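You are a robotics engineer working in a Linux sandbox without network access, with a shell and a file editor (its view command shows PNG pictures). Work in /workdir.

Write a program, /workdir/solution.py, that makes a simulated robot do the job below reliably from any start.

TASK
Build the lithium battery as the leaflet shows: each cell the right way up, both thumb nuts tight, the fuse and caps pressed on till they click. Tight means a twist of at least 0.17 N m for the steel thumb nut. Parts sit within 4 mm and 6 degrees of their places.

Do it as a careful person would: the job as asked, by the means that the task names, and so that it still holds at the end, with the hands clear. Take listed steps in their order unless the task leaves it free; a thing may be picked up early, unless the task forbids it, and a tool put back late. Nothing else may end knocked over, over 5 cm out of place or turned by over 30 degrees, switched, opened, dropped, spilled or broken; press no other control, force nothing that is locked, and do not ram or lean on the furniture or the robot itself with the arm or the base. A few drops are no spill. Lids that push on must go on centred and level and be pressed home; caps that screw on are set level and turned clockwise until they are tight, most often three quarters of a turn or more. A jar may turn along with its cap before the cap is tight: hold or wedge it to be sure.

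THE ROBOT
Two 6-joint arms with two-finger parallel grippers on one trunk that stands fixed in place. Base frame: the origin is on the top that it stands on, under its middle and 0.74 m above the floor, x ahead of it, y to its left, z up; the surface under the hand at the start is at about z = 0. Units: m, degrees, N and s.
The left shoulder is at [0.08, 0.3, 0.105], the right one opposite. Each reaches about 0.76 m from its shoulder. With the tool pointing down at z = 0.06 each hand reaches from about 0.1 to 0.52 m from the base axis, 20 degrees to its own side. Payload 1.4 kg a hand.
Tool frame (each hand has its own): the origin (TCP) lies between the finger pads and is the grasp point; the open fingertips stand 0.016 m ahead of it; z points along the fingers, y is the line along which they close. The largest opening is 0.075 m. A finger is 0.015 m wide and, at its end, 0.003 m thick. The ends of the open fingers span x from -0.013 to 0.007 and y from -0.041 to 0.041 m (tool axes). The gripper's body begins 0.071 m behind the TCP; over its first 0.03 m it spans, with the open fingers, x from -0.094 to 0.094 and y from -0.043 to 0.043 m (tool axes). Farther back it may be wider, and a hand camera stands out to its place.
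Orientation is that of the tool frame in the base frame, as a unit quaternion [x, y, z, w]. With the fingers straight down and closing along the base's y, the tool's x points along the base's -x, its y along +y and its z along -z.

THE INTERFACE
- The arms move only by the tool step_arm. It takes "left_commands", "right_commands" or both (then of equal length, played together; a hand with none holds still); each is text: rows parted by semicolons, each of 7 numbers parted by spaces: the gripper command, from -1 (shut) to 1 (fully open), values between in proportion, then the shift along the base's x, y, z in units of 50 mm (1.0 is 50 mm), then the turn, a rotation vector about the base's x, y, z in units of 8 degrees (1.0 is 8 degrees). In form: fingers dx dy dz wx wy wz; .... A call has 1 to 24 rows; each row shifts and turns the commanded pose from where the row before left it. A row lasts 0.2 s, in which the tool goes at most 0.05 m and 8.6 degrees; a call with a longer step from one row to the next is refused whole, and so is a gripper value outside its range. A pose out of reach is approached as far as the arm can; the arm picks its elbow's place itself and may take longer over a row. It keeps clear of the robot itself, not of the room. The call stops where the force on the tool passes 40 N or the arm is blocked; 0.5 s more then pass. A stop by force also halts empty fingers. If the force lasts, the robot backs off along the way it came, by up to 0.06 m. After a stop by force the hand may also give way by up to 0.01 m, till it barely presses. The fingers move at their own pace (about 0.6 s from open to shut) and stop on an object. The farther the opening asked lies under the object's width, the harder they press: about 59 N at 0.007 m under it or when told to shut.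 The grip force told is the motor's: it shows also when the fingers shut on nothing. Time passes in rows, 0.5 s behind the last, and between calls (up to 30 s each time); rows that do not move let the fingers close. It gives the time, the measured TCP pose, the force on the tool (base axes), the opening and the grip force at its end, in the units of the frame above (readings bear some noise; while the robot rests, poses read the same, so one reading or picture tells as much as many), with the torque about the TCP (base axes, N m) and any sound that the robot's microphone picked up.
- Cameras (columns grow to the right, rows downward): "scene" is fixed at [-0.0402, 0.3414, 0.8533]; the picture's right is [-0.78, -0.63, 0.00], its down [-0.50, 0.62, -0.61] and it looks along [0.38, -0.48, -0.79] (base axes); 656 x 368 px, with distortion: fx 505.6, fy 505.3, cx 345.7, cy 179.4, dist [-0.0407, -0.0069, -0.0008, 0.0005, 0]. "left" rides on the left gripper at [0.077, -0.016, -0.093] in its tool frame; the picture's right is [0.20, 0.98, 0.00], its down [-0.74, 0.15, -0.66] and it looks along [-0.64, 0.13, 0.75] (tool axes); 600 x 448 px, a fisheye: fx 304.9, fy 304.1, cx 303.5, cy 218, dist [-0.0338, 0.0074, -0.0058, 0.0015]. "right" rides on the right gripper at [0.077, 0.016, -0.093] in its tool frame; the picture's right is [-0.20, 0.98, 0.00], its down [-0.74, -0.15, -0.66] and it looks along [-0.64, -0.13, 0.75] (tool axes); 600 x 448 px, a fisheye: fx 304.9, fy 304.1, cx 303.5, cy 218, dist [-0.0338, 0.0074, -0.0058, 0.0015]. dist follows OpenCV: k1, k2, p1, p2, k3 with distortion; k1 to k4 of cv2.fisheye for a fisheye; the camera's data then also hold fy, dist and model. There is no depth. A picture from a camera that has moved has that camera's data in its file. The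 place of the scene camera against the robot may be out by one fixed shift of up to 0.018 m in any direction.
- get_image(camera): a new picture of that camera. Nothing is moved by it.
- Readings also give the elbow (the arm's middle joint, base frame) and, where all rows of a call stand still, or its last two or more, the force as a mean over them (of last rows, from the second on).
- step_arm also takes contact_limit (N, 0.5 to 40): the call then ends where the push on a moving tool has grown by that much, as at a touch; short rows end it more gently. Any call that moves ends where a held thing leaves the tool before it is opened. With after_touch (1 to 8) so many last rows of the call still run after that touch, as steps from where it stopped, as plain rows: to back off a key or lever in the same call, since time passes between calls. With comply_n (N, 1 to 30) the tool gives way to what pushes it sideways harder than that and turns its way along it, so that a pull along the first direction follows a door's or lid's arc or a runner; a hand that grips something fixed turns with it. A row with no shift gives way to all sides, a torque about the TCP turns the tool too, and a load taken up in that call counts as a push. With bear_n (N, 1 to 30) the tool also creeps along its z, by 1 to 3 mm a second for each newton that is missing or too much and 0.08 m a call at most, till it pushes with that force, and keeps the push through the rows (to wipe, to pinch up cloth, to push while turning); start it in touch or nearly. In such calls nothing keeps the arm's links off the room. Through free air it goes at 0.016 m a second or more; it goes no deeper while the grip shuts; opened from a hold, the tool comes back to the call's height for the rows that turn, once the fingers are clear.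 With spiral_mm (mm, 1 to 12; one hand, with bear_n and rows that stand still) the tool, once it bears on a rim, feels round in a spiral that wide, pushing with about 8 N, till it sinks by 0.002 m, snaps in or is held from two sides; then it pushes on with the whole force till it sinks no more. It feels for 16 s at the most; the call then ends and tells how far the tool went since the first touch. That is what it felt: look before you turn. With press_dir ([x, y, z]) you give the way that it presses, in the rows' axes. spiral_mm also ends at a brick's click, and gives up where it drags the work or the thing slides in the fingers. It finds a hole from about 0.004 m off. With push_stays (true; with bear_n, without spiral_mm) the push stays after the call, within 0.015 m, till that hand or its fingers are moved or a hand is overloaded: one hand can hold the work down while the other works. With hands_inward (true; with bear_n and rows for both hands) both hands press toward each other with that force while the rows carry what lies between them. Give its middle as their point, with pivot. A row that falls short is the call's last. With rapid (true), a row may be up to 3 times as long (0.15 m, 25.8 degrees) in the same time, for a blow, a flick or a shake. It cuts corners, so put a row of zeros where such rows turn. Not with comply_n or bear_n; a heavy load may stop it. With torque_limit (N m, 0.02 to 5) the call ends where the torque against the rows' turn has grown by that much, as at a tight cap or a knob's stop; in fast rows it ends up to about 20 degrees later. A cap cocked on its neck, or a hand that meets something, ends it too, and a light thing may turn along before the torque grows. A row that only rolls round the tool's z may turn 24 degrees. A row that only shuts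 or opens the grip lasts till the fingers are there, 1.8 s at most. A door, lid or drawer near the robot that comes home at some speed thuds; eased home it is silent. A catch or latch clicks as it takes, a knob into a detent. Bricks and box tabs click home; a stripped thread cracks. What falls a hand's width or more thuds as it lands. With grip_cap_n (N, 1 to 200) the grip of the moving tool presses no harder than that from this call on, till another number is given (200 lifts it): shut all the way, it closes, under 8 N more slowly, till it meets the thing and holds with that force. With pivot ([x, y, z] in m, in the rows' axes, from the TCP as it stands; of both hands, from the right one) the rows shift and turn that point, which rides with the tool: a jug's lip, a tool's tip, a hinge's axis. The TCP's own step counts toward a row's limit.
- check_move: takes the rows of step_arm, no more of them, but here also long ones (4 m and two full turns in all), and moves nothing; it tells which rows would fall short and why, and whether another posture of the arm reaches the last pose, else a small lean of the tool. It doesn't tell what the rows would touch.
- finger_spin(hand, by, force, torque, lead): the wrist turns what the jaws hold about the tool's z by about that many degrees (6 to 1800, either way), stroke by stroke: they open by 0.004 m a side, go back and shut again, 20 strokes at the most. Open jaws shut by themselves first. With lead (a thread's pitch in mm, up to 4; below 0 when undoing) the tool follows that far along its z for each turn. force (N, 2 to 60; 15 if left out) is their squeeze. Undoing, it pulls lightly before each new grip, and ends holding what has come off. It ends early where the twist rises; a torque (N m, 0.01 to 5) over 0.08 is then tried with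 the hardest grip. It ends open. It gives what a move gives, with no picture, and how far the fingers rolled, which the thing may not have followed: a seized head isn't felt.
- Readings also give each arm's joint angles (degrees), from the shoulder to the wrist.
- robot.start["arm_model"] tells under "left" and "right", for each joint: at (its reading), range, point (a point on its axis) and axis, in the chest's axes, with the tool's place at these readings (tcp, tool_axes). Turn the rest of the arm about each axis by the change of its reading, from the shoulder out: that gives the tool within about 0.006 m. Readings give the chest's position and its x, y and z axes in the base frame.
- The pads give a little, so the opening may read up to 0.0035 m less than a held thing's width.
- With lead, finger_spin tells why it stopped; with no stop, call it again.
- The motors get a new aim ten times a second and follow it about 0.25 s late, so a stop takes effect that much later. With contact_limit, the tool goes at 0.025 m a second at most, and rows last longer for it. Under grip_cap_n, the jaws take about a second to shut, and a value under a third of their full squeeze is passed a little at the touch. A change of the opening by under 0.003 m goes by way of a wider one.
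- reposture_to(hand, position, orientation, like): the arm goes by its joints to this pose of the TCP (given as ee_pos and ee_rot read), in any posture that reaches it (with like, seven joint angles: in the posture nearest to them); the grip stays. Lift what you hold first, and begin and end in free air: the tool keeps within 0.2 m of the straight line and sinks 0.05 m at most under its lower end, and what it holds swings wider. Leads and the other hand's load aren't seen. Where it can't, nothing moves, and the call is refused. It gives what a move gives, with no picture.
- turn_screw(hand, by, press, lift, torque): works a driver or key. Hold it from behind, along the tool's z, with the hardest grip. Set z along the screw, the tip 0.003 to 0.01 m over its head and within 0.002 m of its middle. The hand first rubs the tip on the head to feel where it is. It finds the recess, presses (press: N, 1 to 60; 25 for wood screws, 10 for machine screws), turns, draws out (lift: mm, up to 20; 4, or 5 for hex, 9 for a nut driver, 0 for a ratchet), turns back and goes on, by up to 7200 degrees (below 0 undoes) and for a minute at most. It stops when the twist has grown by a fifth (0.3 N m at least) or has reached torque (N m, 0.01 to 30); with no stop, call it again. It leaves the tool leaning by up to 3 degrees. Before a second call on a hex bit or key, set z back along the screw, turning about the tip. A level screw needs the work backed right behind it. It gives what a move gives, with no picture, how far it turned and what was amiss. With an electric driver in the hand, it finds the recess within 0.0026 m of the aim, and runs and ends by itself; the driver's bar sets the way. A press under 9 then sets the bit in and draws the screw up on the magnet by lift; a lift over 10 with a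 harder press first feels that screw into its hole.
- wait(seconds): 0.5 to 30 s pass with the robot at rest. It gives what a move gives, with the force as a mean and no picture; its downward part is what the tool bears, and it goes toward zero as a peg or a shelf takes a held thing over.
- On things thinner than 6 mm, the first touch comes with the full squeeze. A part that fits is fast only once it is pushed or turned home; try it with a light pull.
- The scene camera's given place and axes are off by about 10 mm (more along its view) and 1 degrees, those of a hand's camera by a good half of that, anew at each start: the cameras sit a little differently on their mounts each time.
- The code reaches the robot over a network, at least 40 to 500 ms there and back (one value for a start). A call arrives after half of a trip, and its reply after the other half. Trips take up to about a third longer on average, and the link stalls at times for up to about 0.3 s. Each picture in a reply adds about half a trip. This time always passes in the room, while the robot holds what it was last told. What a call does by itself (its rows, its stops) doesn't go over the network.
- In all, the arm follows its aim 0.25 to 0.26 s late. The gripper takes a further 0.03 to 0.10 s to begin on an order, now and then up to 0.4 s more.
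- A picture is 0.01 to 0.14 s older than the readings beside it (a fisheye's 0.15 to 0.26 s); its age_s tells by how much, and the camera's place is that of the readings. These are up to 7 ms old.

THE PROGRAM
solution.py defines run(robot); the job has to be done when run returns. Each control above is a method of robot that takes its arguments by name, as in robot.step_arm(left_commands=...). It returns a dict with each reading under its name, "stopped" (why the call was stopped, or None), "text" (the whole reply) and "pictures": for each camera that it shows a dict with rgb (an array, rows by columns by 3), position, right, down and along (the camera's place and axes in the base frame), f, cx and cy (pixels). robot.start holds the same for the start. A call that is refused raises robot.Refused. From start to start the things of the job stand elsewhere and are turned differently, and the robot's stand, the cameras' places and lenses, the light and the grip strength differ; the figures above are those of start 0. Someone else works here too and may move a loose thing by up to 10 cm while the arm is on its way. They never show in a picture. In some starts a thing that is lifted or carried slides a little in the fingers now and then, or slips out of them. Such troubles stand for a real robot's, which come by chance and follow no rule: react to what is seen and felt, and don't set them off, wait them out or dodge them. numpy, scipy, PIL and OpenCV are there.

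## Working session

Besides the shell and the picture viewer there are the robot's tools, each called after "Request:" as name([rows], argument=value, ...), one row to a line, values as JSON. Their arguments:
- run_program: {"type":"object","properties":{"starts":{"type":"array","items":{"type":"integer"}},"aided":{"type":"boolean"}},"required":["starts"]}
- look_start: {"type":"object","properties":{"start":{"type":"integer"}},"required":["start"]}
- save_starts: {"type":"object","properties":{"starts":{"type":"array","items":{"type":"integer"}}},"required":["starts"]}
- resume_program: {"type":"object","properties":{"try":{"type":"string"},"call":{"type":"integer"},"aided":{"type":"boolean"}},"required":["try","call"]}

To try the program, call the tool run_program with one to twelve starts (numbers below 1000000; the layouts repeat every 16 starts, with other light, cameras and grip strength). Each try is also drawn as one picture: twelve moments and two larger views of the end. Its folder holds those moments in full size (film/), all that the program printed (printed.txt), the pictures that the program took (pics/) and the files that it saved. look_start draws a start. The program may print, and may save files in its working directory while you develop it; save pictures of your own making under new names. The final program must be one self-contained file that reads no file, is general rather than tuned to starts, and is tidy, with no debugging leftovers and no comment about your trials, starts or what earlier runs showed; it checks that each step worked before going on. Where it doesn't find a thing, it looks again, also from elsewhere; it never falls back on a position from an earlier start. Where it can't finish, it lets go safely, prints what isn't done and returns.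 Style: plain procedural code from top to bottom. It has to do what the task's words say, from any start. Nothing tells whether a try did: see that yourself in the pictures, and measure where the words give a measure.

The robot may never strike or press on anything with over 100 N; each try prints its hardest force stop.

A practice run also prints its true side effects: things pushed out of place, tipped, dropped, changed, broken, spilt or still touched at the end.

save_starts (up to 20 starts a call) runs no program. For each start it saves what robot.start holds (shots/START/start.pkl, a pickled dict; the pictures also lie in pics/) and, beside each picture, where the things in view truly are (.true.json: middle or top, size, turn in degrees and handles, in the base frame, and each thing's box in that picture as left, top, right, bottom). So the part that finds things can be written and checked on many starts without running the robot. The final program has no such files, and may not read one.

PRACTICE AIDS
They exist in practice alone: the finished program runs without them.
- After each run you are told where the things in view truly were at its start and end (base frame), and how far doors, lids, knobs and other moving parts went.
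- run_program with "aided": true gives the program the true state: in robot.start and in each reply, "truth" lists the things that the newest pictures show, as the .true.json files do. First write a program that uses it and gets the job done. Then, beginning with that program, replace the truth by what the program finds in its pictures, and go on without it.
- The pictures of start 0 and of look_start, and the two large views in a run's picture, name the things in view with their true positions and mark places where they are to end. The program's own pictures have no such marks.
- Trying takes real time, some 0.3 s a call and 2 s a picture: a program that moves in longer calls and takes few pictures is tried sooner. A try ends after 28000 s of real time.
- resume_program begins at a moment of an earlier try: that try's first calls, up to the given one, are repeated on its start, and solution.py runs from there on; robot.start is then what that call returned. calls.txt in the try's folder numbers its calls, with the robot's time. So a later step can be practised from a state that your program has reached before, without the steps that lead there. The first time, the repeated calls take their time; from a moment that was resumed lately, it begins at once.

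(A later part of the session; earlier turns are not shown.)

```bash
cd /workdir; wc -l src/*.py; cat src/7_plan.py
```

```text
   134 src/1_geometry.py
   236 src/2_shapes.py
   247 src/3_vision.py
    67 src/4_calib.py
   223 src/5_find.py
   142 src/6_motion.py
   307 src/7_plan.py
   121 src/8_survey.py
   190 src/90_track.py
   298 src/91_handle.py
   127 src/92_nuts.py
   224 src/93_task.py
  2316 total

# ---------------------------------------------------------------- room to move

CRUISE = 138
# Points on the mast and on the arms' feet and shoulders.
POSTS = np.vstack([outline(disc(0, 0, 55, 0, 0), z)[:, :3] for z in range(0, 400, 10)]
                  + [outline(disc(*foot(arm)[:2], 42 if z < 65 else 58, 0, 0), z)[:, :3]
                     for arm in SIDE for z in range(5, 160, 10)])
# For each arm, the space that the other one takes while it is parked.
OTHER_ARM = {'left': prism_faces(block(130, -330, 500, 210, 170, 700)),
             'right': prism_faces(block(130, 350, 500, 210, 170, 700))}
WRIST_MOTOR = block(-54, 0, 108, 64, -32, 32)
MOTOR_SOLID = prism_faces(WRIST_MOTOR)
BODY_CORNERS = np.vstack([corners(prism, z) for prism in (PALM, CAMERA, WRIST_BODY) for z in prism[5:7]])


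def obstacles(*left_out):
    """Points on everything that stands on the bench."""
    return np.vstack([POSTS] + [carry(part['pose'], SKINS[part['kind']][0]) for part in PARTS
                                if not any(part is other for other in left_out)])


def extremes(tool, opening, load=None):
    """The corners of the hand and of its load, which is a kind of part with its pose in the hand."""
    tips = [(x, side * (opening / 2 + thick), z) for z, *ends, thick in FINGER[:3] for x in ends for side in (-1, 1)]
    return carry(tool, np.vstack([tips, BODY_CORNERS] + ([carry(load[1], HULLS[load[0]])] if load else [])))


def distance(solids, points):
    """About how far the nearest point lies outside the solids."""
    return min([99] + [(points @ planes[:, :3].T + planes[:, 3]).max(axis=1).min(initial=99) for planes in solids])


def clearance(arm, tool, opening, points, load=None):
    """The least distance, up to 15 mm, from elbow, wrist, hand and load to these points and to the room."""
    swing, shoulder, *_, roll = inverse(arm, tool)
    wrist = tool @ at(-CRANK, 0, -HAND, -roll)
    elbow = foot(arm) + [0, np.sin(swing) * (20 + UPPER_ARM * np.sin(shoulder)) - 50, 200]
    outer = np.vstack([extremes(tool, opening, load), carry(wrist, corners(WRIST_MOTOR, 0))])
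    near = points[np.all((points > outer.min(axis=0) - 15) & (points < outer.max(axis=0) + 15), axis=1)]
    solids = hand_solids(tool, opening) + [MOTOR_SOLID @ inv(wrist)]
    if load:
        solids += solids_of(load[0], tool @ load[1])
    return min(15, distance(solids, near), distance([*ROOM.values(), OTHER_ARM[arm]], np.vstack([outer, elbow])),
               carry(tool, BODY_CORNERS)[:, 2].min())


def leaned(arm, pose):
    """The pose with the fingers leaning outward just so far that the arm reaches it; None if it can't."""
    out = pose[:2, 3] - foot(arm)[:2]
    axis = np.array([out[1], -out[0], 0]) / norm(out)
    for angle in np.arange(0, 51, 2.5) * DEG:
        tilted = pose.copy()
        tilted[:3, :3] = turn(*axis * angle)[:3, :3] @ pose[:3, :3]
        if leeway(joints_for(arm, tilted)) > 3 * DEG:
            return tilted
    return None


def outward(arm, points, radius):
    """The level shift that brings the nearest of these points so far from the arm's foot."""
    offsets = points[:, :2] - foot(arm)[:2]
    nearest = offsets[norm(offsets, axis=1).argmin()]
    return nearest * max(0, radius / norm(nearest) - 1)


def column(arm, pose, opening, load=None):
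    """Poses up from this one until hand and load are above all parts; close to the shoulder they swerve outward."""
    early = outward(arm, carry(pose @ load[1], SKINS[load[0]][0]), 100) if load else np.zeros(2)
    late, poses = outward(arm, pose[None, :2, 3] + early, 170), [pose]
    while poses[-1] is not None and extremes(poses[-1], opening, load)[:, 2].min() < CRUISE:
        swerve = early * min(1, (len(poses) - 1) / 2) + late * np.clip((len(poses) - 3) / 4, 0, 1)
        poses.append(leaned(arm, at(*swerve, 15 * len(poses)) @ pose))
    return None if poses[-1] is None else poses


def sweep(stops):
    """Joint readings on the way through a list of them, without the first."""
    return [joints for start, end in zip(stops, stops[1:])
            for joints in np.linspace(start, end, int(np.abs(end - start).max() / (4 * DEG)) + 2)[1:]]


def routes(arm, goal, opening, load):
    """Ways to a pose, the plainest first: straight; up, across and down; the same with the arm drawn in."""
    start = tool_of(arm)
    if miss(start, goal) < 60:
        yield [joints_for(arm, pose) for pose in straight(start, goal)]
    up, down = ([joints_for(arm, pose) for pose in column(arm, end, opening, load) or [end]] for end in (start, goal))
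    for radius, height in ((None, None), (280, 230), (220, 280)):
        stops = [up[-1], down[-1]]
        if radius:
            hub = joints_for(arm, leaned(arm, at(*foot(arm)[:2], height) @ at(x=radius) @ DOWN))
            swing = np.clip((up[-1][0] + down[-1][0]) / 2, *sorted([-15 * DEG * SIDE[arm], -60 * DEG * SIDE[arm]]))
            stops[1:1] = [np.r_[turned, hub[1:5], end[5]] for turned, end in (
                (up[-1][0], up[-1]), (swing, up[-1]), (swing, down[-1]), (down[-1][0], down[-1]))]
        yield up[1:] + up[-1:] + sweep(stops) + down[::-1]


def travel(robot, arm, goal):
    """Brings the tool to a pose in free air, clear of everything. Returns whether it got there."""
    if goal is None:
        return False
    held = ARMS[arm]['held']
    load, points = held and (held['kind'], held['in hand']), obstacles(held)
    opening = max(ARMS[arm]['opening'], ARMS[arm]['told opening'])
    here, there = (clearance(arm, end, opening, points, load) for end in (tool_of(arm), goal))
    if there < -3:
        return False
    wanted, tried = min(9, here - 1, there - 1), []
    for path in routes(arm, goal, opening, load):
        tried.append((min(clearance(arm, tool_at(arm, joints), opening, points, load) for joints in path), path))
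        if tried[-1][0] >= wanted:
            break
    room, path = max(tried, key=lambda entry: entry[0])
    if room <= min(0, wanted):
        return False
    return not follow(robot, arm, path + path[-1:])['stopped'] and miss(tool_of(arm), goal) < 20


# ---------------------------------------------------------------- choosing a grasp
# A grip is (x, y, turns, width, height of the fingertips, top of what they hold, cost).

QUARTERS, ALL_ROUND = np.arange(4) * np.pi / 2, np.arange(24) * np.pi / 12
ALONG_Y, ALONG_X = QUARTERS[::2], QUARTERS[1::2]
GRIPS = {
    'plus cell': [(0, 0, [0], 32, 46, 70, 0), (0, 0, [0], 32, 56, 70, 0.3)],
    'frame': [(x, 0, ALONG_X, 12, 1.5, 9, 0) for x in (-36, 36)]
             + [(0, y, ALONG_Y, 15.8, 1.5, 9, 0.1) for y in (-40, 40)],
    'red link': [(0, -12, ALL_ROUND, 14, 12, 25, 0),
                 (0, 0, ALONG_X, 22, -3, 5.4, 0.2), (0, 0, ALONG_Y, 62, -3, 5.4, 0.8)],
    'wide link': [(0, 0, ALONG_Y, 16, 6.5, 17, 0), (0, 0, ALONG_X, 28, 6.5, 17, 0.1)],
    'cover': [(0, 24, ALONG_Y, 12, 18, 31, 0), (0, 24, ALONG_X, 52, 18, 31, 0.6),
              (0, -20, ALONG_Y, 22.6, 16, 22.6, 0.5), (0, -20, ALONG_X, 27.7, 16, 22.6, 0.5)],
    'nut': [(0, 0, [0], 23.6, 4.5, 17, 0)],
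    'fuse': [(0, 0, ALONG_Y, 17, 13.5, 26, 0), (0, 0, ALONG_X, 22, 13.5, 26, 0)],
    'red cap': [(0, 0, [0], 21, 4, 18, 0)],
}
GRIPS.update({'minus cell': GRIPS['plus cell'], 'black link': GRIPS['red link'], 'black cap': GRIPS['red cap']})
# A part that lies can also be held from its foot to its top, a link by its plate: (y, bottom, top).
END_GRIPS = {'red link': (19, 0, 2.4), 'nut': (0, 0, 17), 'fuse': (0, 0.5, 26), 'red cap': (0, 0.4, 17.9)}
END_GRIPS.update({'black link': END_GRIPS['red link'], 'black cap': END_GRIPS['red cap']})
TILTS = np.array([0, 8, -10, 16, -20, 24, -28, 32, -38, 40, -48, 50, -60]) * DEG
# A fallen part is held aslant, so that the hand clears the bench both before and after it is turned back.
SLANTS = np.arange(-180, 180, 5) * DEG
PICK_ROOM, RELEASE_ROOM = 13, 6
LEAST_ACCESS, GOOD = 0.415, 1.15
# What has gone wrong is avoided from then on: each entry is a kind of part, an arm and a grasp.
FAILED = []


@functools.cache
def grasps_of(kind, fallen=False):
    """Ways to hold a part, the best first: the tool's pose in the part's frame, the width held and a cost."""
    grasps = []
    for x, y, turns, width, tips, top, cost in GRIPS[kind]:
        half = (top - tips) / 2
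        if fallen:
            stances = [(tips + half, slant, depth, 0.4 / depth) for slant in SLANTS for depth in (6, 2)]
        else:
            stances = [(tips + half * np.cos(tilt) + 7 * np.sin(abs(tilt)), tilt, half, 2 * tilt ** 2)
                       for tilt in TILTS]
        for (height, tilt, depth, effort), yaw in itertools.product(stances, turns):
            grasps.append((at(x, y, height, yaw) @ turn(y=-tilt) @ DOWN @ at(z=depth - 16), width, cost + effort))
    if fallen and kind in END_GRIPS:
        y, bottom, top = END_GRIPS[kind]
        slants = SLANTS if PERIOD[kind] else [0]
        for side, slant, (depth, cost) in itertools.product(ALONG_X, slants, ((3, 0.6), (-3, 1))):
            tool = at(0, y, (bottom + top) / 2) @ turn(x=side) @ turn(y=slant) @ DOWN @ at(z=depth - 16)
            grasps.append((tool, top - bottom, cost))
    return [(tool, width, cost) for tool, width, cost in sorted(grasps, key=lambda entry: entry[2])
            if distance(hand_solids(tool, width + RELEASE_ROOM), SKINS[kind][0]) > 1]


def alike(kind, *poses):
    """The poses in which a part looks as in one of these."""
    turns = [at(yaw=yaw) for yaw in (np.arange(0, 6.2, PERIOD[kind]) if PERIOD[kind] else ALL_ROUND)]
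    return (np.reshape(poses, (-1, 1, 4, 4)) @ turns).reshape(-1, 4, 4)


def holdable(kind, poses, grasp, width):
    """Those of a part's poses in which a hand that holds it so stays off the bench and closes about level."""
    hand, own = ((poses[:, 2, :3] @ points.T).min(axis=1)
                 for points in (extremes(grasp, width + PICK_ROOM), HULLS[kind]))
    return poses[((hand > own + 0.7) | (hand + poses[:, 2, 3] > 10)) & (np.abs(poses[:, 2, :3] @ grasp[:3, 1]) < 0.55)]


def access(arm, kind, pose, grasp, opening, plumb, points, solids):
    """The cost of holding a part in this pose and of the way up from there; inf where it can't be done.

    The first stretch of that way, of the length plumb, is made without leaning.
    """
    tool, load = pose @ grasp, (kind, inv(grasp))
    slack = min(leeway(joints_for(arm, at(z=height) @ tool)) for height in (-3, plumb)) / DEG
    if slack < 3:
        return np.inf
    room = clearance(arm, tool, opening, points)
    poses = column(arm, tool, opening, load) if room > 1 else None
    if poses is None:
        return np.inf
    if distance(ROOM.values(), extremes(tool, opening, load)) < 8:
        plumb = np.inf
    for above in poses[1:]:
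        room = min(room, clearance(arm, above, opening, points, load if above[2, 3] > tool[2, 3] + plumb else None))
        if room < 1:
            return np.inf
    unseen = hidden(solids, (tool @ GIVEN_MOUNT[arm])[:3, 3], carry(tool, [[0, 0, 8]]), 0)[0]
    return 2 / min(room, 8) + 2 / min(slack, 12) + 0.3 * unseen + 2 * abs(tool[2, 1])


def pick_access(arm, kind, poses, grasp, width, others):
    """The least cost of taking a part in one of these poses, that pose, and the opening: less where it is tight."""
    for room, extra in ((PICK_ROOM, 0), (RELEASE_ROOM, 0.8)):
        costs = [access(arm, kind, pose, grasp, width + room, 20, *others) for pose in poses]
        if min(costs) < np.inf:
            break
    return min(costs) + extra, poses[np.argmin(costs)], width + room


def plan(part, goals, plumb):
    """The best way to bring a part into one of the goal poses, or None."""
    kind, others, best = part['kind'], (obstacles(part), solids_but(part)), {'cost': np.inf}
    stands, goals = alike(kind, part['pose']), alike(kind, *goals)
    for (grasp, width, cost), arm in itertools.product(grasps_of(kind, not upright(part['pose'])), SIDE):
        if cost + 2 * LEAST_ACCESS > best['cost']:
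            break
        starts, ends = holdable(kind, stands, grasp, width), holdable(kind, goals, grasp, width)
        if not len(starts) or not len(ends):
            continue
        cost += 0.6 * sum(entry[:2] == (kind, arm) and np.allclose(entry[2], grasp) for entry in FAILED)
        taking, start, opening = pick_access(arm, kind, starts, grasp, width, others)
        if cost + taking + LEAST_ACCESS < best['cost']:
            places = [access(arm, kind, pose, grasp, width + RELEASE_ROOM, plumb, *others) for pose in ends]
            if cost + taking + min(places) < best['cost']:
                best = {'cost': cost + taking + min(places), 'arm': arm, 'grasp': grasp, 'width': width,
                        'opening': opening, 'start': start, 'end': ends[np.argmin(places)]}
    return best if best['cost'] < np.inf else None


def free_places(part, rests, margin=32):
    """Clear places on the bench for a part that rests in these ways: between the arms, and before each of them."""
    points = obstacles(part)
    grid = level_grid(np.arange(140, 440, 20), np.arange(-440, 300, 20), 0).reshape(-1, 3)
    for ideal, rest in itertools.product(((240, 0, 0), (300, -230, 0), (300, 200, 0)), rests):
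        for spot in sorted(grid, key=lambda spot: norm(spot - ideal))[:120]:
            pose = at(*spot) @ rest
            if (distance(solids_of(part['kind'], pose), points) > margin
                    and distance(ROOM.values(), carry(pose, SKINS[part['kind']][0])) > 40):
                yield pose
                break


def rests_of(part, yaw):
    """Some ways in which a part can stand, turned about so."""
    return [at(yaw=yaw + turned * DEG) for turned in ((0, -60, 60) if PERIOD[part['kind']] else (0,))]


def plan_relay(part, rests, goals, plumb):
    """The way to a place on the bench from which a part is taken better, with the cost of the harder leg; or None."""
    best, stand = {'cost': np.inf}, part['pose']
    for pose in list(free_places(part, rests)):
        part['pose'] = pose
        second = plan(part, goals, plumb)
        part['pose'] = stand
        first = second and second['cost'] < best['cost'] and plan(part, [pose], 10)
        if first and max(second['cost'], first['cost'] - 0.6) < best['cost']:
            best = {**first, 'cost': max(second['cost'], first['cost'] - 0.6)}
        if best['cost'] < GOOD:
            break
    return best if best['cost'] < np.inf else None


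def plan_rescue(part):
    """The way to turn a fallen part back so far that it tips onto its foot, or from its head onto its side.

    Where it lies wrongly for that, the way to lay it down better; else None.
    """
    kind, up = part['kind'], part['pose'][2, :3]
    lean, side = np.arccos(np.clip(up[2], -1, 1)), np.arctan2(-up[1], -up[0]) if up[2] > -0.95 else np.pi / 2
    spots = [spot @ at(yaw=yaw) for spot in list(free_places(part, [at()], 55)) or free_places(part, [at()])
             for yaw in ALL_ROUND[::2]]
    for amount in (92, 80, 70):
        goals = [spot @ lying(kind, max(0, lean - amount * DEG), side) for spot in spots]
        way = plan(part, goals, 10)
        if way:
            return way
    return plan_relay(part, [at(yaw=yaw * DEG) @ lying(kind, lean, side) for yaw in (180, 120, -120)], goals, 10)


def hemmed_in(part, pose):
    """Whether the battery, once it has grown, would hinder taking a part from this pose."""
    kind, battery = part['kind'], level(part_of('holder')['pose']) @ at(z=-15 if is_link(part) else 0)
    others = carry(battery, SKINS['battery'][0]), solids_of('battery', battery)
    return distance(solids_of(kind, pose), others[0]) < 70 and not any(
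        cost + access(arm, kind, start, grasp, width + PICK_ROOM, 20, *others) < 0.9
        for grasp, width, cost in grasps_of(kind) for arm in SIDE
        for start in holdable(kind, alike(kind, pose), grasp, width))


def plan_aside(part):
    """The way to a roomy place on the bench, or None."""
    for margin in (60, 32):
        places = [pose for pose in free_places(part, rests_of(part, yaw_of(part['pose'])), margin)
                  if apart(pose, part['pose']) > 50 and not hemmed_in(part, pose)]
        way = places and plan(part, places, 10)
        if way:
            return way
    return None
```

```bash
cd /workdir; cat src/91_handle.py
```

```text
# ---------------------------------------------------------------- taking and setting down

def lift(robot, arm, height):
    goal = leaned(arm, at(z=height) @ tool_of(arm))
    if goal is not None:
        slide(robot, arm, goal)


def rise(robot, arm):
    """Draws the hand and its load straight up until they are above all parts."""
    held = ARMS[arm]['held']
    poses = column(arm, tool_of(arm), ARMS[arm]['opening'], held and (held['kind'], held['in hand']))
    if poses is None:
        lift(robot, arm, 40)
    else:
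        follow(robot, arm, [joints_for(arm, pose) for pose in poses + poses[-1:]])


def reach_for(robot, part, way):
    """Brings the open fingers round a part, or forgets it if it isn't there. Returns whether they are round it."""
    arm, grasp, opening = way['arm'], way['grasp'], way['opening']
    part['pose'], ARMS[arm]['told opening'] = way['start'], opening
    if not take_turn(robot, arm) or not travel(robot, arm, column(arm, part['pose'] @ grasp, opening)[-1]):
        return False
    seen = False
    for height in (32, 4, 0):
        view, before = look(robot, arm), part['pose']
        if height == 32:
            review(view, part['pose'], part)
        if in_view(view, part):
            seen = locate(view, part) or (seen and not height)
            if not seen:
                forget(part)
                return False
        goal = at(z=height) @ part['pose'] @ grasp
        if (apart(before, part['pose']) > 15 or leeway(joints_for(arm, part['pose'] @ grasp)) < 0
                or clearance(arm, part['pose'] @ grasp, opening, obstacles(part)) < 0):
            return False
        if height and not travel(robot, arm, leaned(arm, goal) if height > 20 else goal):
            return False
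    return seen and (settle(robot, arm, goal, 1.0) or miss(tool_of(arm), goal) < 2.5)


def pick(robot, part, way):
    """Takes a part as planned. Returns whether it is in the hand."""
    arm, grasp = way['arm'], way['grasp']
    if not reach_for(robot, part, way):
        return False
    off = untwist(inv(tool_of(arm)) @ part['pose'] @ grasp)
    set_fingers(robot, arm, 0)
    part.update({'in hand': twist(off * [1, 0, 1, 0, 1, 0]) @ inv(grasp), 'width': way['width'], 'home': part['pose']})
    if abs(ARMS[arm]['opening'] + 1.2 - way['width']) > 3.5:
        set_fingers(robot, arm, way['opening'])
        rise(robot, arm)
        forget(part)
        return False
    ARMS[arm]['held'] = part
    rise(robot, arm)
    return holds(arm) and sight_load(look(robot, arm), fresh=True)


def let_go(robot, arm, room):
    """Takes the push off the held part, opens the fingers a little and draws them up."""
    nudge(robot, arm, tool_of(arm), touching=True)
    set_fingers(robot, arm, min(OPEN, ARMS[arm]['opening'] + 1 + room))
    ARMS[arm]['held'] = None
    lift(robot, arm, 35)


def set_down(robot, arm, pose):
    """Sets the held part on the bench, and forgets it unless it is seen to stay so. Returns whether it is let go."""
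    part = ARMS[arm]['held']
    for height in (30, 6):
        above = leaned(arm, at(z=height) @ pose @ inv(part['in hand']))
        if not travel(robot, arm, above) or not sight_load(look(robot, arm)):
            return False
    goal = pose @ inv(part['in hand'])
    work_down(robot, arm, at(z=5) @ goal, at(z=-2) @ goal, pose[:3, 3], 3)
    part['pose'] = pose
    let_go(robot, arm, PICK_ROOM)
    if not upright(part['home']) or not locate(look(robot, arm), part):
        rise(robot, arm)
        forget(part)
    return True


# ---------------------------------------------------------------- putting a part into its seat

# For each kind: what it sits on, how far above its seat it first meets that, the push (N) that it enters with,
# the radius in which it can slide about on the rim, and how far off it may land and still go in.
FITS = {
    'plus cell': ('holder', 20, 5.5, 1.5, 2),
    'frame': ('holder', 37, 4, 1.5, 2.5),
    'red link': ('frame', 9, 3.5, 1.5, 1.7),
    'cover': ('holder', 15, 4, 1.5, 2.5),
    'nut': ('holder', 7.3, 3, 1, 1.7),
    'fuse': ('cover', 8, 11, 0.6, 1.3),
    'red cap': ('red link', 12.7, 7, 0, 1.2),
    'black cap': ('black link', 12.7, 7, 0, 1.2),
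}
FITS.update({'minus cell': FITS['plus cell'], 'black link': FITS['red link'], 'wide link': FITS['red link']})
# How high over its seat a part is clear of the battery; the hollow cover comes down over the rods before it meets them.
CLEAR = {kind: entry[1] for kind, entry in FITS.items()} | {'cover': 28}
CLICKING = ('fuse', 'red cap', 'black cap')


def glance(robot, arm, view):
    """Moves the load aside to see the battery that it hides. Returns False if that isn't seen where it should be."""
    held, points, count, best = ARMS[arm]['held'], obstacles(ARMS[arm]['held']), 45, None
    for radius in (50, 75, 110):
        for yaw in ALL_ROUND[::2]:
            pose = leaned(arm, at(*carry(turn(z=yaw), [radius, 0, 3])) @ view['tool'])
            if pose is not None and clearance(arm, pose, view['opening'], points, (held['kind'], held['in hand'])) > 6:
                count, best = max((count, best), (stack_in_sight(view, pose), pose), key=lambda entry: entry[0])
        if count > IN_SIGHT:
            break
    if not travel(robot, arm, best):
        return True
    view = look(robot, arm)
    return sight_load(view) and (sight_stack(view) or count < IN_SIGHT)


def watch(robot, arm, anchor, insist=False):
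    """Looks at the held part and, unless it hides that, at what it goes onto. Returns whether all is well."""
    view = look(robot, arm)
    if not sight_load(view):
        return False
    if stack_in_sight(view, view['tool']) < IN_SIGHT or not sight_stack(view):
        return not insist or glance(robot, arm, view)
    top = top_of_stack()
    if anchor is not top:
        pose, support, count = sight(view, anchor, SEATED, reaches=REACHES[-3:])
        if support > 0.45 and count > 20:
            anchor.update(pose=pose, seat=top['seat'] @ inv(top['pose']) @ pose)
    return True


def tool_over(part, anchor, seat, height, aside=(0, 0)):
    """The tool's pose that holds the part so high over its seat, and so far aside."""
    return anchor['pose'] @ seat @ at(*aside, height) @ inv(part['in hand'])


def off_seat(part, anchor, seat):
    return untwist(inv(anchor['pose'] @ seat) @ part['pose'])


def height_over(part, anchor, seat):
    """How high the part's highest corner stands over its place in the seat."""
    return carry(inv(anchor['pose'] @ seat) @ part['pose'], 0.9 * corners(SHAPES[part['kind']][0], 0))[:, 2].max()


def standing_room(arm, goal):
    """The tool's poses in which the held part stands on the battery beside its seat, with nothing else touching."""
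    part, top = ARMS[arm]['held'], top_of_stack()
    roof = top['pose'] @ at(z=SHAPES[top['kind']][0][6])
    points = obstacles(part)
    points = points[carry(inv(roof), points)[:, 2] > 2]
    spots = level_grid(np.arange(-84, 85, 7), np.arange(-35, 36, 7), 0).reshape(-1, 3)
    aside = np.abs(spots - carry(inv(roof), goal[:3, 3]))[:, :2]
    spots = carry(roof, spots[np.all((aside > 6.5) & (aside < 20), axis=1)] if is_link(part) else spots)
    rated = []
    for spot in spots:
        tools = [at(*spot - goal[:3, 3] + [0, 0, height]) @ goal @ inv(part['in hand']) for height in (0, 12, 25)]
        if all(leeway(joints_for(arm, tool)) > DEG for tool in tools):
            room = min(clearance(arm, tool, part['width'], points, (part['kind'], part['in hand'])) for tool in tools)
            if room > 3:
                rated.append((min(room, 11) - norm(spot - goal[:3, 3]) / 20, tools[0]))
    return [tool for _, tool in sorted(rated, key=lambda entry: -entry[0])]


def gauge(robot, arm, goal):
    """Stands a low part on the battery beside its seat, which shows just how far from the camera it is held."""
    part, top = ARMS[arm]['held'], top_of_stack()
    part['gauged'] = True
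    tool = next((tool for tool in standing_room(arm, goal)[:4] if travel(robot, arm, at(z=7) @ tool)), None)
    if tool is None:
        return True
    work_down(robot, arm, at(z=5) @ tool, tool, (tool @ part['in hand'])[:3, 3], 3.5)
    view = look(robot, arm)
    if not sight_load(view):
        return False
    if sight_stack(view):
        ray = carry(part['pose'], [0, 0, 12]) - eye_of(view)
        shift = ray * (SHAPES[top['kind']][0][6] - (inv(top['pose']) @ part['pose'])[2, 3]) / ray[2]
        if norm(shift) < 10:
            part['in hand'] = inv(view['tool']) @ at(*shift) @ part['pose']
    part['gauged'] = True
    slide(robot, arm, at(z=25) @ tool)
    return True


def needs_gauging(part):
    return (is_small(part) or is_link(part)) and not part['gauged']


def approach(robot, arm, anchor, seat):
    """Brings the held part close over its seat. Returns whether it got there and, as it is held, can go on."""
    part = ARMS[arm]['held']
    above = column(arm, tool_over(part, anchor, seat, 0), ARMS[arm]['opening'], (part['kind'], part['in hand']))
    if above is None or not travel(robot, arm, above[-1]) or not watch(robot, arm, anchor):
        return False
    if needs_gauging(part) and not gauge(robot, arm, anchor['pose'] @ seat):
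        return False
    hover = CLEAR[part['kind']] + 10
    if (not travel(robot, arm, leaned(arm, tool_over(part, anchor, seat, hover)))
            or not watch(robot, arm, anchor, insist=True)):
        return False
    over_seat, at_mouth, in_seat = (tool_over(part, anchor, seat, height)
                                    for height in (hover, FITS[part['kind']][1], 0))
    if (leeway(joints_for(arm, in_seat)) < 0 or leeway(joints_for(arm, at_mouth)) < -2.5 * DEG
            or clearance(arm, in_seat, part['width'] + RELEASE_ROOM, obstacles(part)) < -1):
        return False
    return miss(tool_of(arm), over_seat) < 15 or travel(robot, arm, leaned(arm, over_seat))


def next_aim(misses, catch, eye):
    """Where the mouth most likely is, against where it is seen to be, after these touchdowns have missed it.

    What is seen is least certain along the line of sight from the eye.
    """
    grid, (x, y) = level_grid(*[np.arange(-6, 6.1, 0.5)] * 2, 0)[..., :2], eye / norm(eye)
    odds = np.exp(-np.hypot(grid @ [x, y] / 2, grid @ [-y, x] / 1.2))
    for missed in misses:
        odds *= 1 - 0.7 * np.exp(-(norm(grid - missed, axis=-1) / catch) ** 4)
    return grid.reshape(-1, 2)[cv2.GaussianBlur(odds, (0, 0), catch, borderType=cv2.BORDER_CONSTANT).argmax()]


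def enter(robot, arm, anchor, seat):
    """Feels the held part into the mouth of its seat, trying round about if need be. Returns whether it is in."""
    part, misses, drift = ARMS[arm]['held'], [], np.zeros(2)
    _, mouth, force, radius, catch = FITS[part['kind']]
    eye = (inv(anchor['pose'] @ seat) @ tool_of(arm) @ ARMS[arm]['mount'])[:2, 3]
    for _ in range(7):
        aside = next_aim(misses, catch, eye) - drift
        if not misses:
            slide(robot, arm, tool_over(part, anchor, seat, mouth + 5), 7)
        for _ in range(4):
            nudge(robot, arm, tool_over(part, anchor, seat, mouth + 3, aside))
            if not watch(robot, arm, anchor) or needs_gauging(part):
                return False
            off = off_seat(part, anchor, seat) - [*aside, mouth + 3, 0, 0, 0]
            if norm(off[:2]) < 0.6 * catch and abs(off[2]) < 2 and norm(off[3:]) < 1.2 * DEG:
                break
        if norm(off[:2]) > 5:
            return False
        start, end = (tool_over(part, anchor, seat, height, aside) for height in (mouth + 2, mouth - 1))
        work_down(robot, arm, start, end, part['pose'][:3, 3], force, radius)
        if not watch(robot, arm, anchor):
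            return False
        landed = off_seat(part, anchor, seat)[:2]
        if norm(landed) < 8 and mouth - height_over(part, anchor, seat) > max(1.8, 1.5 * norm(landed) - 2):
            return True
        if needs_gauging(part):
            return False
        misses.append((aside + drift + landed) / 2 if radius > 0.8 else landed)
        drift = 0.6 * drift + 0.4 * np.clip(landed - aside, -2, 2)
        if norm(landed) > 4:
            slide(robot, arm, at(z=mouth + 3 - off_seat(part, anchor, seat)[2]) @ tool_of(arm))
    return False


def push_home(robot, arm, anchor, seat):
    """Works the part down into its seat, until it clicks if it is of that kind. Returns whether it can be let go."""
    part = ARMS[arm]['held']
    clicks = part['kind'] in CLICKING
    for force in (14, 19, 26) if clicks else (4, 6, 9):
        start = tool_over(part, anchor, seat, max(0, off_seat(part, anchor, seat)[2] - 2))
        work_down(robot, arm, start, tool_over(part, anchor, seat, 0), part['pose'][:3, 3], force)
        if not watch(robot, arm, anchor):
            return False
        if height_over(part, anchor, seat) < 3.5 and (not clicks or any('snap' in sound for sound in HEARD)):
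            return True
    return height_over(part, anchor, seat) < (1.3 if clicks else FITS[part['kind']][1] / 3)


def sits(view, part):
    """Whether a part is seen in its seat."""
    if not sight_stack(view):
        return False
    if part is top_of_stack():
        return abs(part_of('holder')['pose'][2, 3]) < 5 and part['pose'][2, 2] > np.cos(2.5 * DEG)
    pose, support, _ = sight(view, part, SEATED * [1, 1, 30, 1, 1, 1])
    coloured = part['kind'].endswith('cap') and colour_match(view, part['kind'], pose, solids_but(part))[0] > 0.9
    return support > (0.18 if coloured else 0.33) and norm(untwist(inv(part['pose']) @ pose)[:3]) < 6


def leave(robot, arm, anchor, seat):
    """Lets go of the part in its seat and looks at it, if need be twice. Returns whether it is seen there."""
    part = ARMS[arm]['held']
    unturned = at(*seat[:3, 3])
    part.update(seat=anchor['seat'] @ unturned, pose=anchor['pose'] @ unturned)
    let_go(robot, arm, RELEASE_ROOM)
    if sits(look(robot, arm), part):
        return True
    view = look_from(robot, arm, over(arm, *part['pose'][:2, 3], yaw_of(tool_of(arm) @ DOWN), 190))
    return view is not None and sits(view, part)
```

```bash
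cd /workdir; cat src/93_task.py; cat src/6_motion.py
```

```text
# ---------------------------------------------------------------- when something has gone wrong

def look_closer(robot, part):
    """Finds a part once more from close by, which tells better whether it is one and how it lies."""
    kind, (x, y, _) = part['kind'], middle_of(part['kind'], part['pose'])
    arms = sorted(SIDE, key=lambda arm: norm([x, y] - foot(arm)[:2]))
    onto_an_end = sorted(np.array([0, -50, 50]) * DEG,
                         key=lambda yaw: -abs(turn(z=yaw)[:2, 0] @ part['pose'][:2, 2]).round(1))
    for arm, height, yaw in itertools.product(arms, (75, 115, 160), onto_an_end):
        view = look_from(robot, arm, over(arm, x, y, yaw, height))
        if view is not None and in_view(view, part):
            forget(part)
            adopt({kind: finds_after_fall(view, kind, around(at(x, y), 20), [part['pose']])})
            return


def search(robot, arm, place):
    """Looks for the missing parts, first round a place and then all over the bench. Returns whether all are found."""
    (x, y), middle = place[:2, 3], part_of('holder')['pose'][1, 3]
    close_by = [(own, (x + dx, y + dy, yaw * DEG)) for own in sorted(SIDE, key=lambda own: own != arm)
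                for dx, dy, yaw in ((20, 0, 0), (0, -60, -60), (0, 60, 60))]
    for own, station in close_by + [(own, station) for own in STATIONS for station in stations(own, middle)]:
        view = look_from(robot, own, over(own, *station))
        if view is None:
            continue
        for part in review(view, place) if apart(view['tool'], place) < 100 else []:
            forget(part)
        for part in adopt({kind: finds_after_fall(view, kind, BARE_BENCH) for kind in NEEDED if missing(kind)}):
            if part['kind'] in FALLS:
                look_closer(robot, part)
        if not any(map(missing, NEEDED)):
            return True
    return False


def free_hand(robot, arm):
    """Sets what the hand still holds on the bench, or forgets where that is if it is lost, and draws the hand up."""
    part = ARMS[arm]['held']
    if holds(arm):
        rise(robot, arm)
        kind, grasp, others = part['kind'], inv(part['in hand']), (obstacles(part), solids_but(part))
        rests = [at(yaw=yaw) for yaw in np.arange(0, PERIOD[kind] + 0.1, np.pi / 4)]
        places = sorted(holdable(kind, alike(kind, part['home'], *free_places(part, rests)), grasp, part['width']),
                        key=lambda pose: access(arm, kind, pose, grasp, part['width'] + PICK_ROOM, 10, *others))
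        for pose in (*places[:1], part['home'], *places[1:4]):
            if not holds(arm) or set_down(robot, arm, pose):
                break
    if ARMS[arm]['held'] is not None and not holds(arm):
        ARMS[arm]['held'] = None
        forget(part)
    rise(robot, arm)


def came_out(robot, arm, part):
    """Whether a part that was put into its seat turns up on the bench."""
    lacking = missing(part['kind'])
    NEEDED[part['kind']] += 1
    search(robot, arm, part['pose'])
    turned_up = missing(part['kind']) <= lacking
    NEEDED[part['kind']] -= 1
    if turned_up:
        forget(part)
    return turned_up


# ---------------------------------------------------------------- the job

def choose(kind, seat):
    """A loose part of this kind and the way to its seat or, where that is awkward, to a better place on the bench."""
    anchor, plumb = part_of(FITS[kind][0]), CLEAR[kind] + 8
    goal = at(*anchor['pose'][:2, 3], anchor['seat'][2, 3], yaw_of(anchor['pose'])) @ seat
    best, chosen = {'cost': np.inf}, None
    parts = sorted((part for part in loose() if part['kind'] == kind and upright(part['pose'])),
                   key=lambda part: -remoteness(part['pose']))
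    for part in parts:
        way = best['cost'] > 1.4 and plan(part, [goal], plumb)
        if way and way['cost'] < best['cost']:
            best, chosen = {**way, 'seat': seat @ inv(goal) @ way['end']}, part
    for part in parts:
        way = best['cost'] > 1.7 and part['moves'] < 2 and plan_relay(part, rests_of(part, yaw_of(goal)), [goal], plumb)
        if way and way['cost'] + 0.3 < best['cost']:
            best, chosen = way, part
    return chosen, chosen and best


def next_move(kind, seat):
    """The part to be moved next and its way: one that has fallen over, else one of this kind; or None twice."""
    for part in loose():
        way = not upright(part['pose']) and plan_rescue(part)
        if way:
            return part, way
    return choose(kind, seat)


def make_way(kind, seat):
    """A neighbour that hinders the next move, and the way to take it aside; or None twice."""
    wanted = [part['pose'] for part in loose() if part['kind'] == kind]
    near = [(min(apart(part['pose'], pose) for pose in wanted + [part_of(FITS[kind][0])['pose'] @ seat]), part)
            for part in loose() if wanted and upright(part['pose']) and part['moves'] < 2]
    everything, hindering = PARTS[:], []
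    for _, part in [entry for entry in sorted(near, key=lambda entry: entry[0]) if 0 < entry[0] < 200][:5]:
        forget(part)
        hindering.insert(0, part)
        if next_move(kind, seat)[1]:
            break
    else:
        hindering = []
    PARTS[:] = everything
    return next(((part, way) for part, way in zip(hindering, map(plan_aside, hindering)) if way), (None, None))


def put_in(robot, arm, seat):
    """Puts the held part into a seat. Returns whether it is seen to sit there."""
    part = ARMS[arm]['held']
    anchor = part_of(FITS[part['kind']][0])
    HEARD.clear()
    for _ in range(4):
        if all(step(robot, arm, anchor, seat) for step in (approach, enter, push_home)):
            return leave(robot, arm, anchor, seat) or not came_out(robot, arm, part)
        if not holds(arm):
            return False
        nudge(robot, arm, tool_of(arm), touching=True)
        rise(robot, arm)
        if not sight_load(look(robot, arm), fresh=True):
            return False
    return False


def move(robot, part, way):
    """Takes a part to its seat or its new place as planned, and clears up if need be. Returns whether it got there."""
    arm = way['arm']
    done = pick(robot, part, way)
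    if done:
        done = put_in(robot, arm, way['seat']) if 'seat' in way else set_down(robot, arm, way['end'])
    part['moves'] += done
    if not done:
        FAILED.append((part['kind'], arm, way['grasp']))
    if not done or not is_known(part):
        place = tool_of(arm) if ARMS[arm]['held'] else part['pose']
        free_hand(robot, arm)
        if not holds(arm):
            search(robot, arm, place)
    return done


def build_in(robot, kind, seat):
    """Fetches a part of this kind and puts it into a seat, trying again if need be. Returns whether it is in."""
    FAILED.clear()
    for _ in range(16):
        if any(map(holds, SIDE)):
            return False
        part, way = next_move(kind, seat)
        if not way and missing(kind) and search(robot, 'right', part_of('holder')['pose']):
            continue
        if not way:
            part, way = make_way(kind, seat)
        if not way:
            return False
        if move(robot, part, way) and 'seat' in way:
            return True
    return False


def make_room(robot):
    """Moves those low parts away from the holder that the growing battery would shut in."""
    for part in [part for part in loose() if (is_small(part) or is_link(part)) and upright(part['pose'])]:
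        way = is_known(part) and not any(map(holds, SIDE)) and hemmed_in(part, part['pose']) and plan_aside(part)
        if way:
            move(robot, part, way)


def leaflet_steps():
    """The leaflet's steps in their order: a name and the seats that are filled in it."""
    wells = [('plus cell' if x in COLUMNS[::2] else 'minus cell', at(x, y, 6)) for x in COLUMNS for y in ROWS]
    wells.sort(key=lambda well: -remoteness(part_of('holder')['pose'] @ well[1]))
    return [('cells', wells),
            ('frame', [('frame', at(z=76))]),
            ('links', [('wide link', at()), ('red link', at(-54)), ('black link', at(54))]),
            ('cover', [('cover', at(z=85))]),
            ('nuts', [('nut', at(x, 0, 105.7)) for x in RODS]),
            ('fuse', [('fuse', at(0, -20, 14.7))]),
            ('caps', [(kind, at(0, -12, 24.8)) for kind in ('red cap', 'black cap')])]


def build(robot, undone):
    """Works through the steps, striking each off the list once it is done."""
    if not survey(robot):
        print('Not all parts were found.')
        return
    for name, seats in leaflet_steps():
        if name in ('cells', 'frame', 'cover'):
            make_room(robot)
        for kind, seat in seats:
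            if not build_in(robot, kind, seat):
                print(f'A {kind} could not be put in.')
                return
        if name == 'nuts' and not fasten(robot, *[part for part in PARTS if part['kind'] == 'nut']):
            print('The nuts could not be tightened.')
            return
        undone.remove(name)


def finish(robot):
    """Leaves both hands empty and clear of the work."""
    for arm in SIDE:
        free_hand(robot, arm)
        if holds(arm):
            slide(robot, arm, at(z=-tool_of(arm)[2, 3]) @ tool_of(arm), contact_limit=8)
            let_go(robot, arm, PICK_ROOM)
    for arm in SIDE:
        park(robot, arm)


def run(robot):
    undone = ['cells', 'frame', 'links', 'cover', 'nuts', 'fuse', 'caps']
    begin(robot)
    try:
        build(robot, undone)
    except robot.Refused as refusal:
        print('The robot refused a call:', refusal)
    finish(robot)
    print('Not done: ' + ', '.join(undone) if undone else 'The battery is built.')

# ---------------------------------------------------------------- moving an arm
# Friction lets each joint trail its command by a play, to the side it last came from (its heading).
# A joint that is to turn back is therefore first commanded across its play.

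PLAY = np.array([0.18, 0.45, 0.4, 0.3, 0.3, 0.28]) * DEG
AT_REST = 0.15 * DEG
SWING = np.array([0.35, 0.55, 0.5, 0.5, 0.5, 0.45]) * DEG
STIFFNESS = np.array([80, 80, 80, 10, 10, 10]) * 1000.0
TREMBLE = (1, -1, 1, -0.8, 0.6, -0.4, 0)
HEARD = []


def listen(reply):
    HEARD.extend(text for text in reply['text'].splitlines() if text.startswith('heard'))
    return reply


def note(reply):
    """Takes in the readings of a reply and its sounds."""
    listen(reply)
    for arm, state in ARMS.items():
        given = at(*np.multiply(reply[arm + '_ee_pos'], 1000))
        given[:3, :3] = Rotation.from_quat(reply[arm + '_ee_rot']).as_matrix()
        state.update(joints=inverse(arm, given), opening=1000 * reply[arm + '_gripper_width'])
    return reply


def tool_of(arm):
    return tool_at(arm, ARMS[arm]['joints'])


def send(robot, arm, aims, touching=False, **options):
    """Commands the joints through a list of aims, with the fingers as they are told to be.

    In free air the last command is reckoned from the readings; in touch it is remembered.
    """
    state = ARMS[arm]
    poses = [forward(arm, joints) for joints in [state['aim'], *aims]]
    rows = []
    for before, after in zip(poses, poses[1:]):
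        step = np.concatenate([(after - before)[:3, 3] / 50, untwist(after @ inv(before))[3:] / (8 * DEG)])
        count = int(max(norm(step[:3]) / 0.9, norm(step[3:]))) + 1
        rows += [' '.join(f'{value:.5f}' for value in [2 * state['told opening'] / OPEN - 1, *step / count])] * count
    for first in range(0, len(rows), 24):
        reply = note(robot.step_arm(**{arm + '_commands': ';'.join(rows[first:first + 24])}, **options))
        if reply['stopped']:
            state['heading'], touching = np.zeros(6), False
            break
    state['aim'] = aims[-1] if touching else state['joints'] + PLAY * state['heading']
    return reply


def follow(robot, arm, path, **options):
    """Moves through a list of joint readings in one go."""
    state = ARMS[arm]
    last, aims = state['joints'], []
    for joints in path:
        moves = np.abs(joints - last) > AT_REST
        state['heading'] = np.where(moves, np.sign(joints - last), state['heading'])
        last = np.where(moves, joints, last)
        aims.append(joints + PLAY * state['heading'])
    return send(robot, arm, aims, **options)


def quiet_swing(arm, joints):
    """Directions in which all joints can swing together while the fingertips move least."""
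    tip = forward(arm, joints) @ at(z=20)
    shifts = np.array([(forward(arm, joints + swing) @ at(z=20) - tip)[:3, 3] for swing in np.diag(SWING)])
    signs = np.array(list(itertools.product((1,), *[(1, -1)] * 5)))
    return signs[norm(signs @ shifts, axis=1).argmin()]


def nudge(robot, arm, goal, push=0, **options):
    """Makes a small move exactly: a dying tremble of all joints keeps them from sticking short of it."""
    state = ARMS[arm]
    joints = joints_for(arm, goal)
    if state['heading'].any() or state['swing'] is None:
        state['swing'] = SWING * quiet_swing(arm, joints)
    state['heading'] = np.zeros(6)
    return send(robot, arm, [joints + push + share * state['swing'] for share in TREMBLE], **options)


def push_for(arm, point, force, torque=(0, 0, 0)):
    """How far beyond their places the soft joints are commanded to bear on a point with this force and torque."""
    joints = ARMS[arm]['joints']
    tool = tool_at(arm, joints)
    moves = [tool_at(arm, joints + 1e-4 * unit) @ inv(tool) for unit in np.eye(6)]
    work = np.array([(carry(moved, point) - point) @ force + untwist(moved)[3:] @ torque for moved in moves])
    return work / 1e-4 / STIFFNESS


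def work_down(robot, arm, start, end, point, force, radius=0.0):
    """Lowers a held part with trembling joints and a growing push, circling so that it finds an opening close by.

    Where the arm is stiff it pushes harder, so that the part can follow the push for some millimetres.
    """
    swing = SWING * quiet_swing(arm, joints_for(arm, end))
    push, aims = push_for(arm, point, [0, 0, -force]), []
    give = push @ (push * STIFFNESS) / force
    push *= np.clip(7 / give, 1, 2.2)
    for index, tremble in enumerate([1, -1] * 10 + [0.8, -0.6, 0.4, 0]):
        size = radius * np.clip(min((index - 3) / 6, (21 - index) / 4), 0, 1)
        circle = at(size * np.cos(0.9 * index), size * np.sin(0.9 * index), 0, size * np.sin(1.5 * index) / 200)
        pose = at(*point) @ circle @ at(*-point) @ start @ twist(untwist(inv(start) @ end) * min(1, index / 6))
        aims.append(joints_for(arm, pose) + push * min(1, index / 19) ** 2 + tremble * swing)
    ARMS[arm]['heading'] = np.zeros(6)
    return send(robot, arm, aims, touching=True)


def miss(pose, goal):
    """How far a pose is from its goal in mm; height and turn count less."""
    turned = untwist(inv(goal) @ pose)[3:]
    return norm(np.concatenate([(pose - goal)[:3, 3] * [1, 1, 0.5], 0.5 * turned / DEG]))


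def settle(robot, arm, goal, tolerance=0.8):
    """Nudges the tool onto a pose close by, unless something holds it off. Returns whether it got there."""
    for attempt in range(6):
        off = miss(tool_of(arm), goal)
        if off < tolerance or (attempt > 1 and off > 4):
            break
        if norm(nudge(robot, arm, goal)[arm + '_contact_force']) > 12:
            break
    return miss(tool_of(arm), goal) < tolerance


def straight(start, goal, step=15):
    """Poses on the straight way from one pose to another, without the first."""
    change = untwist(inv(start) @ goal)
    count = int(max(norm(change[:3]) / step, norm(change[3:]) / (5 * DEG))) + 1
    return [start @ twist(change * (index + 1) / count) for index in range(count)]


def slide(robot, arm, goal, step=15, **options):
    return follow(robot, arm, [joints_for(arm, pose) for pose in straight(tool_of(arm), goal, step)], **options)


def set_fingers(robot, arm, opening, **options):
    ARMS[arm]['told opening'] = opening
    return send(robot, arm, [ARMS[arm]['aim']] * 3, touching=True, **options)
```

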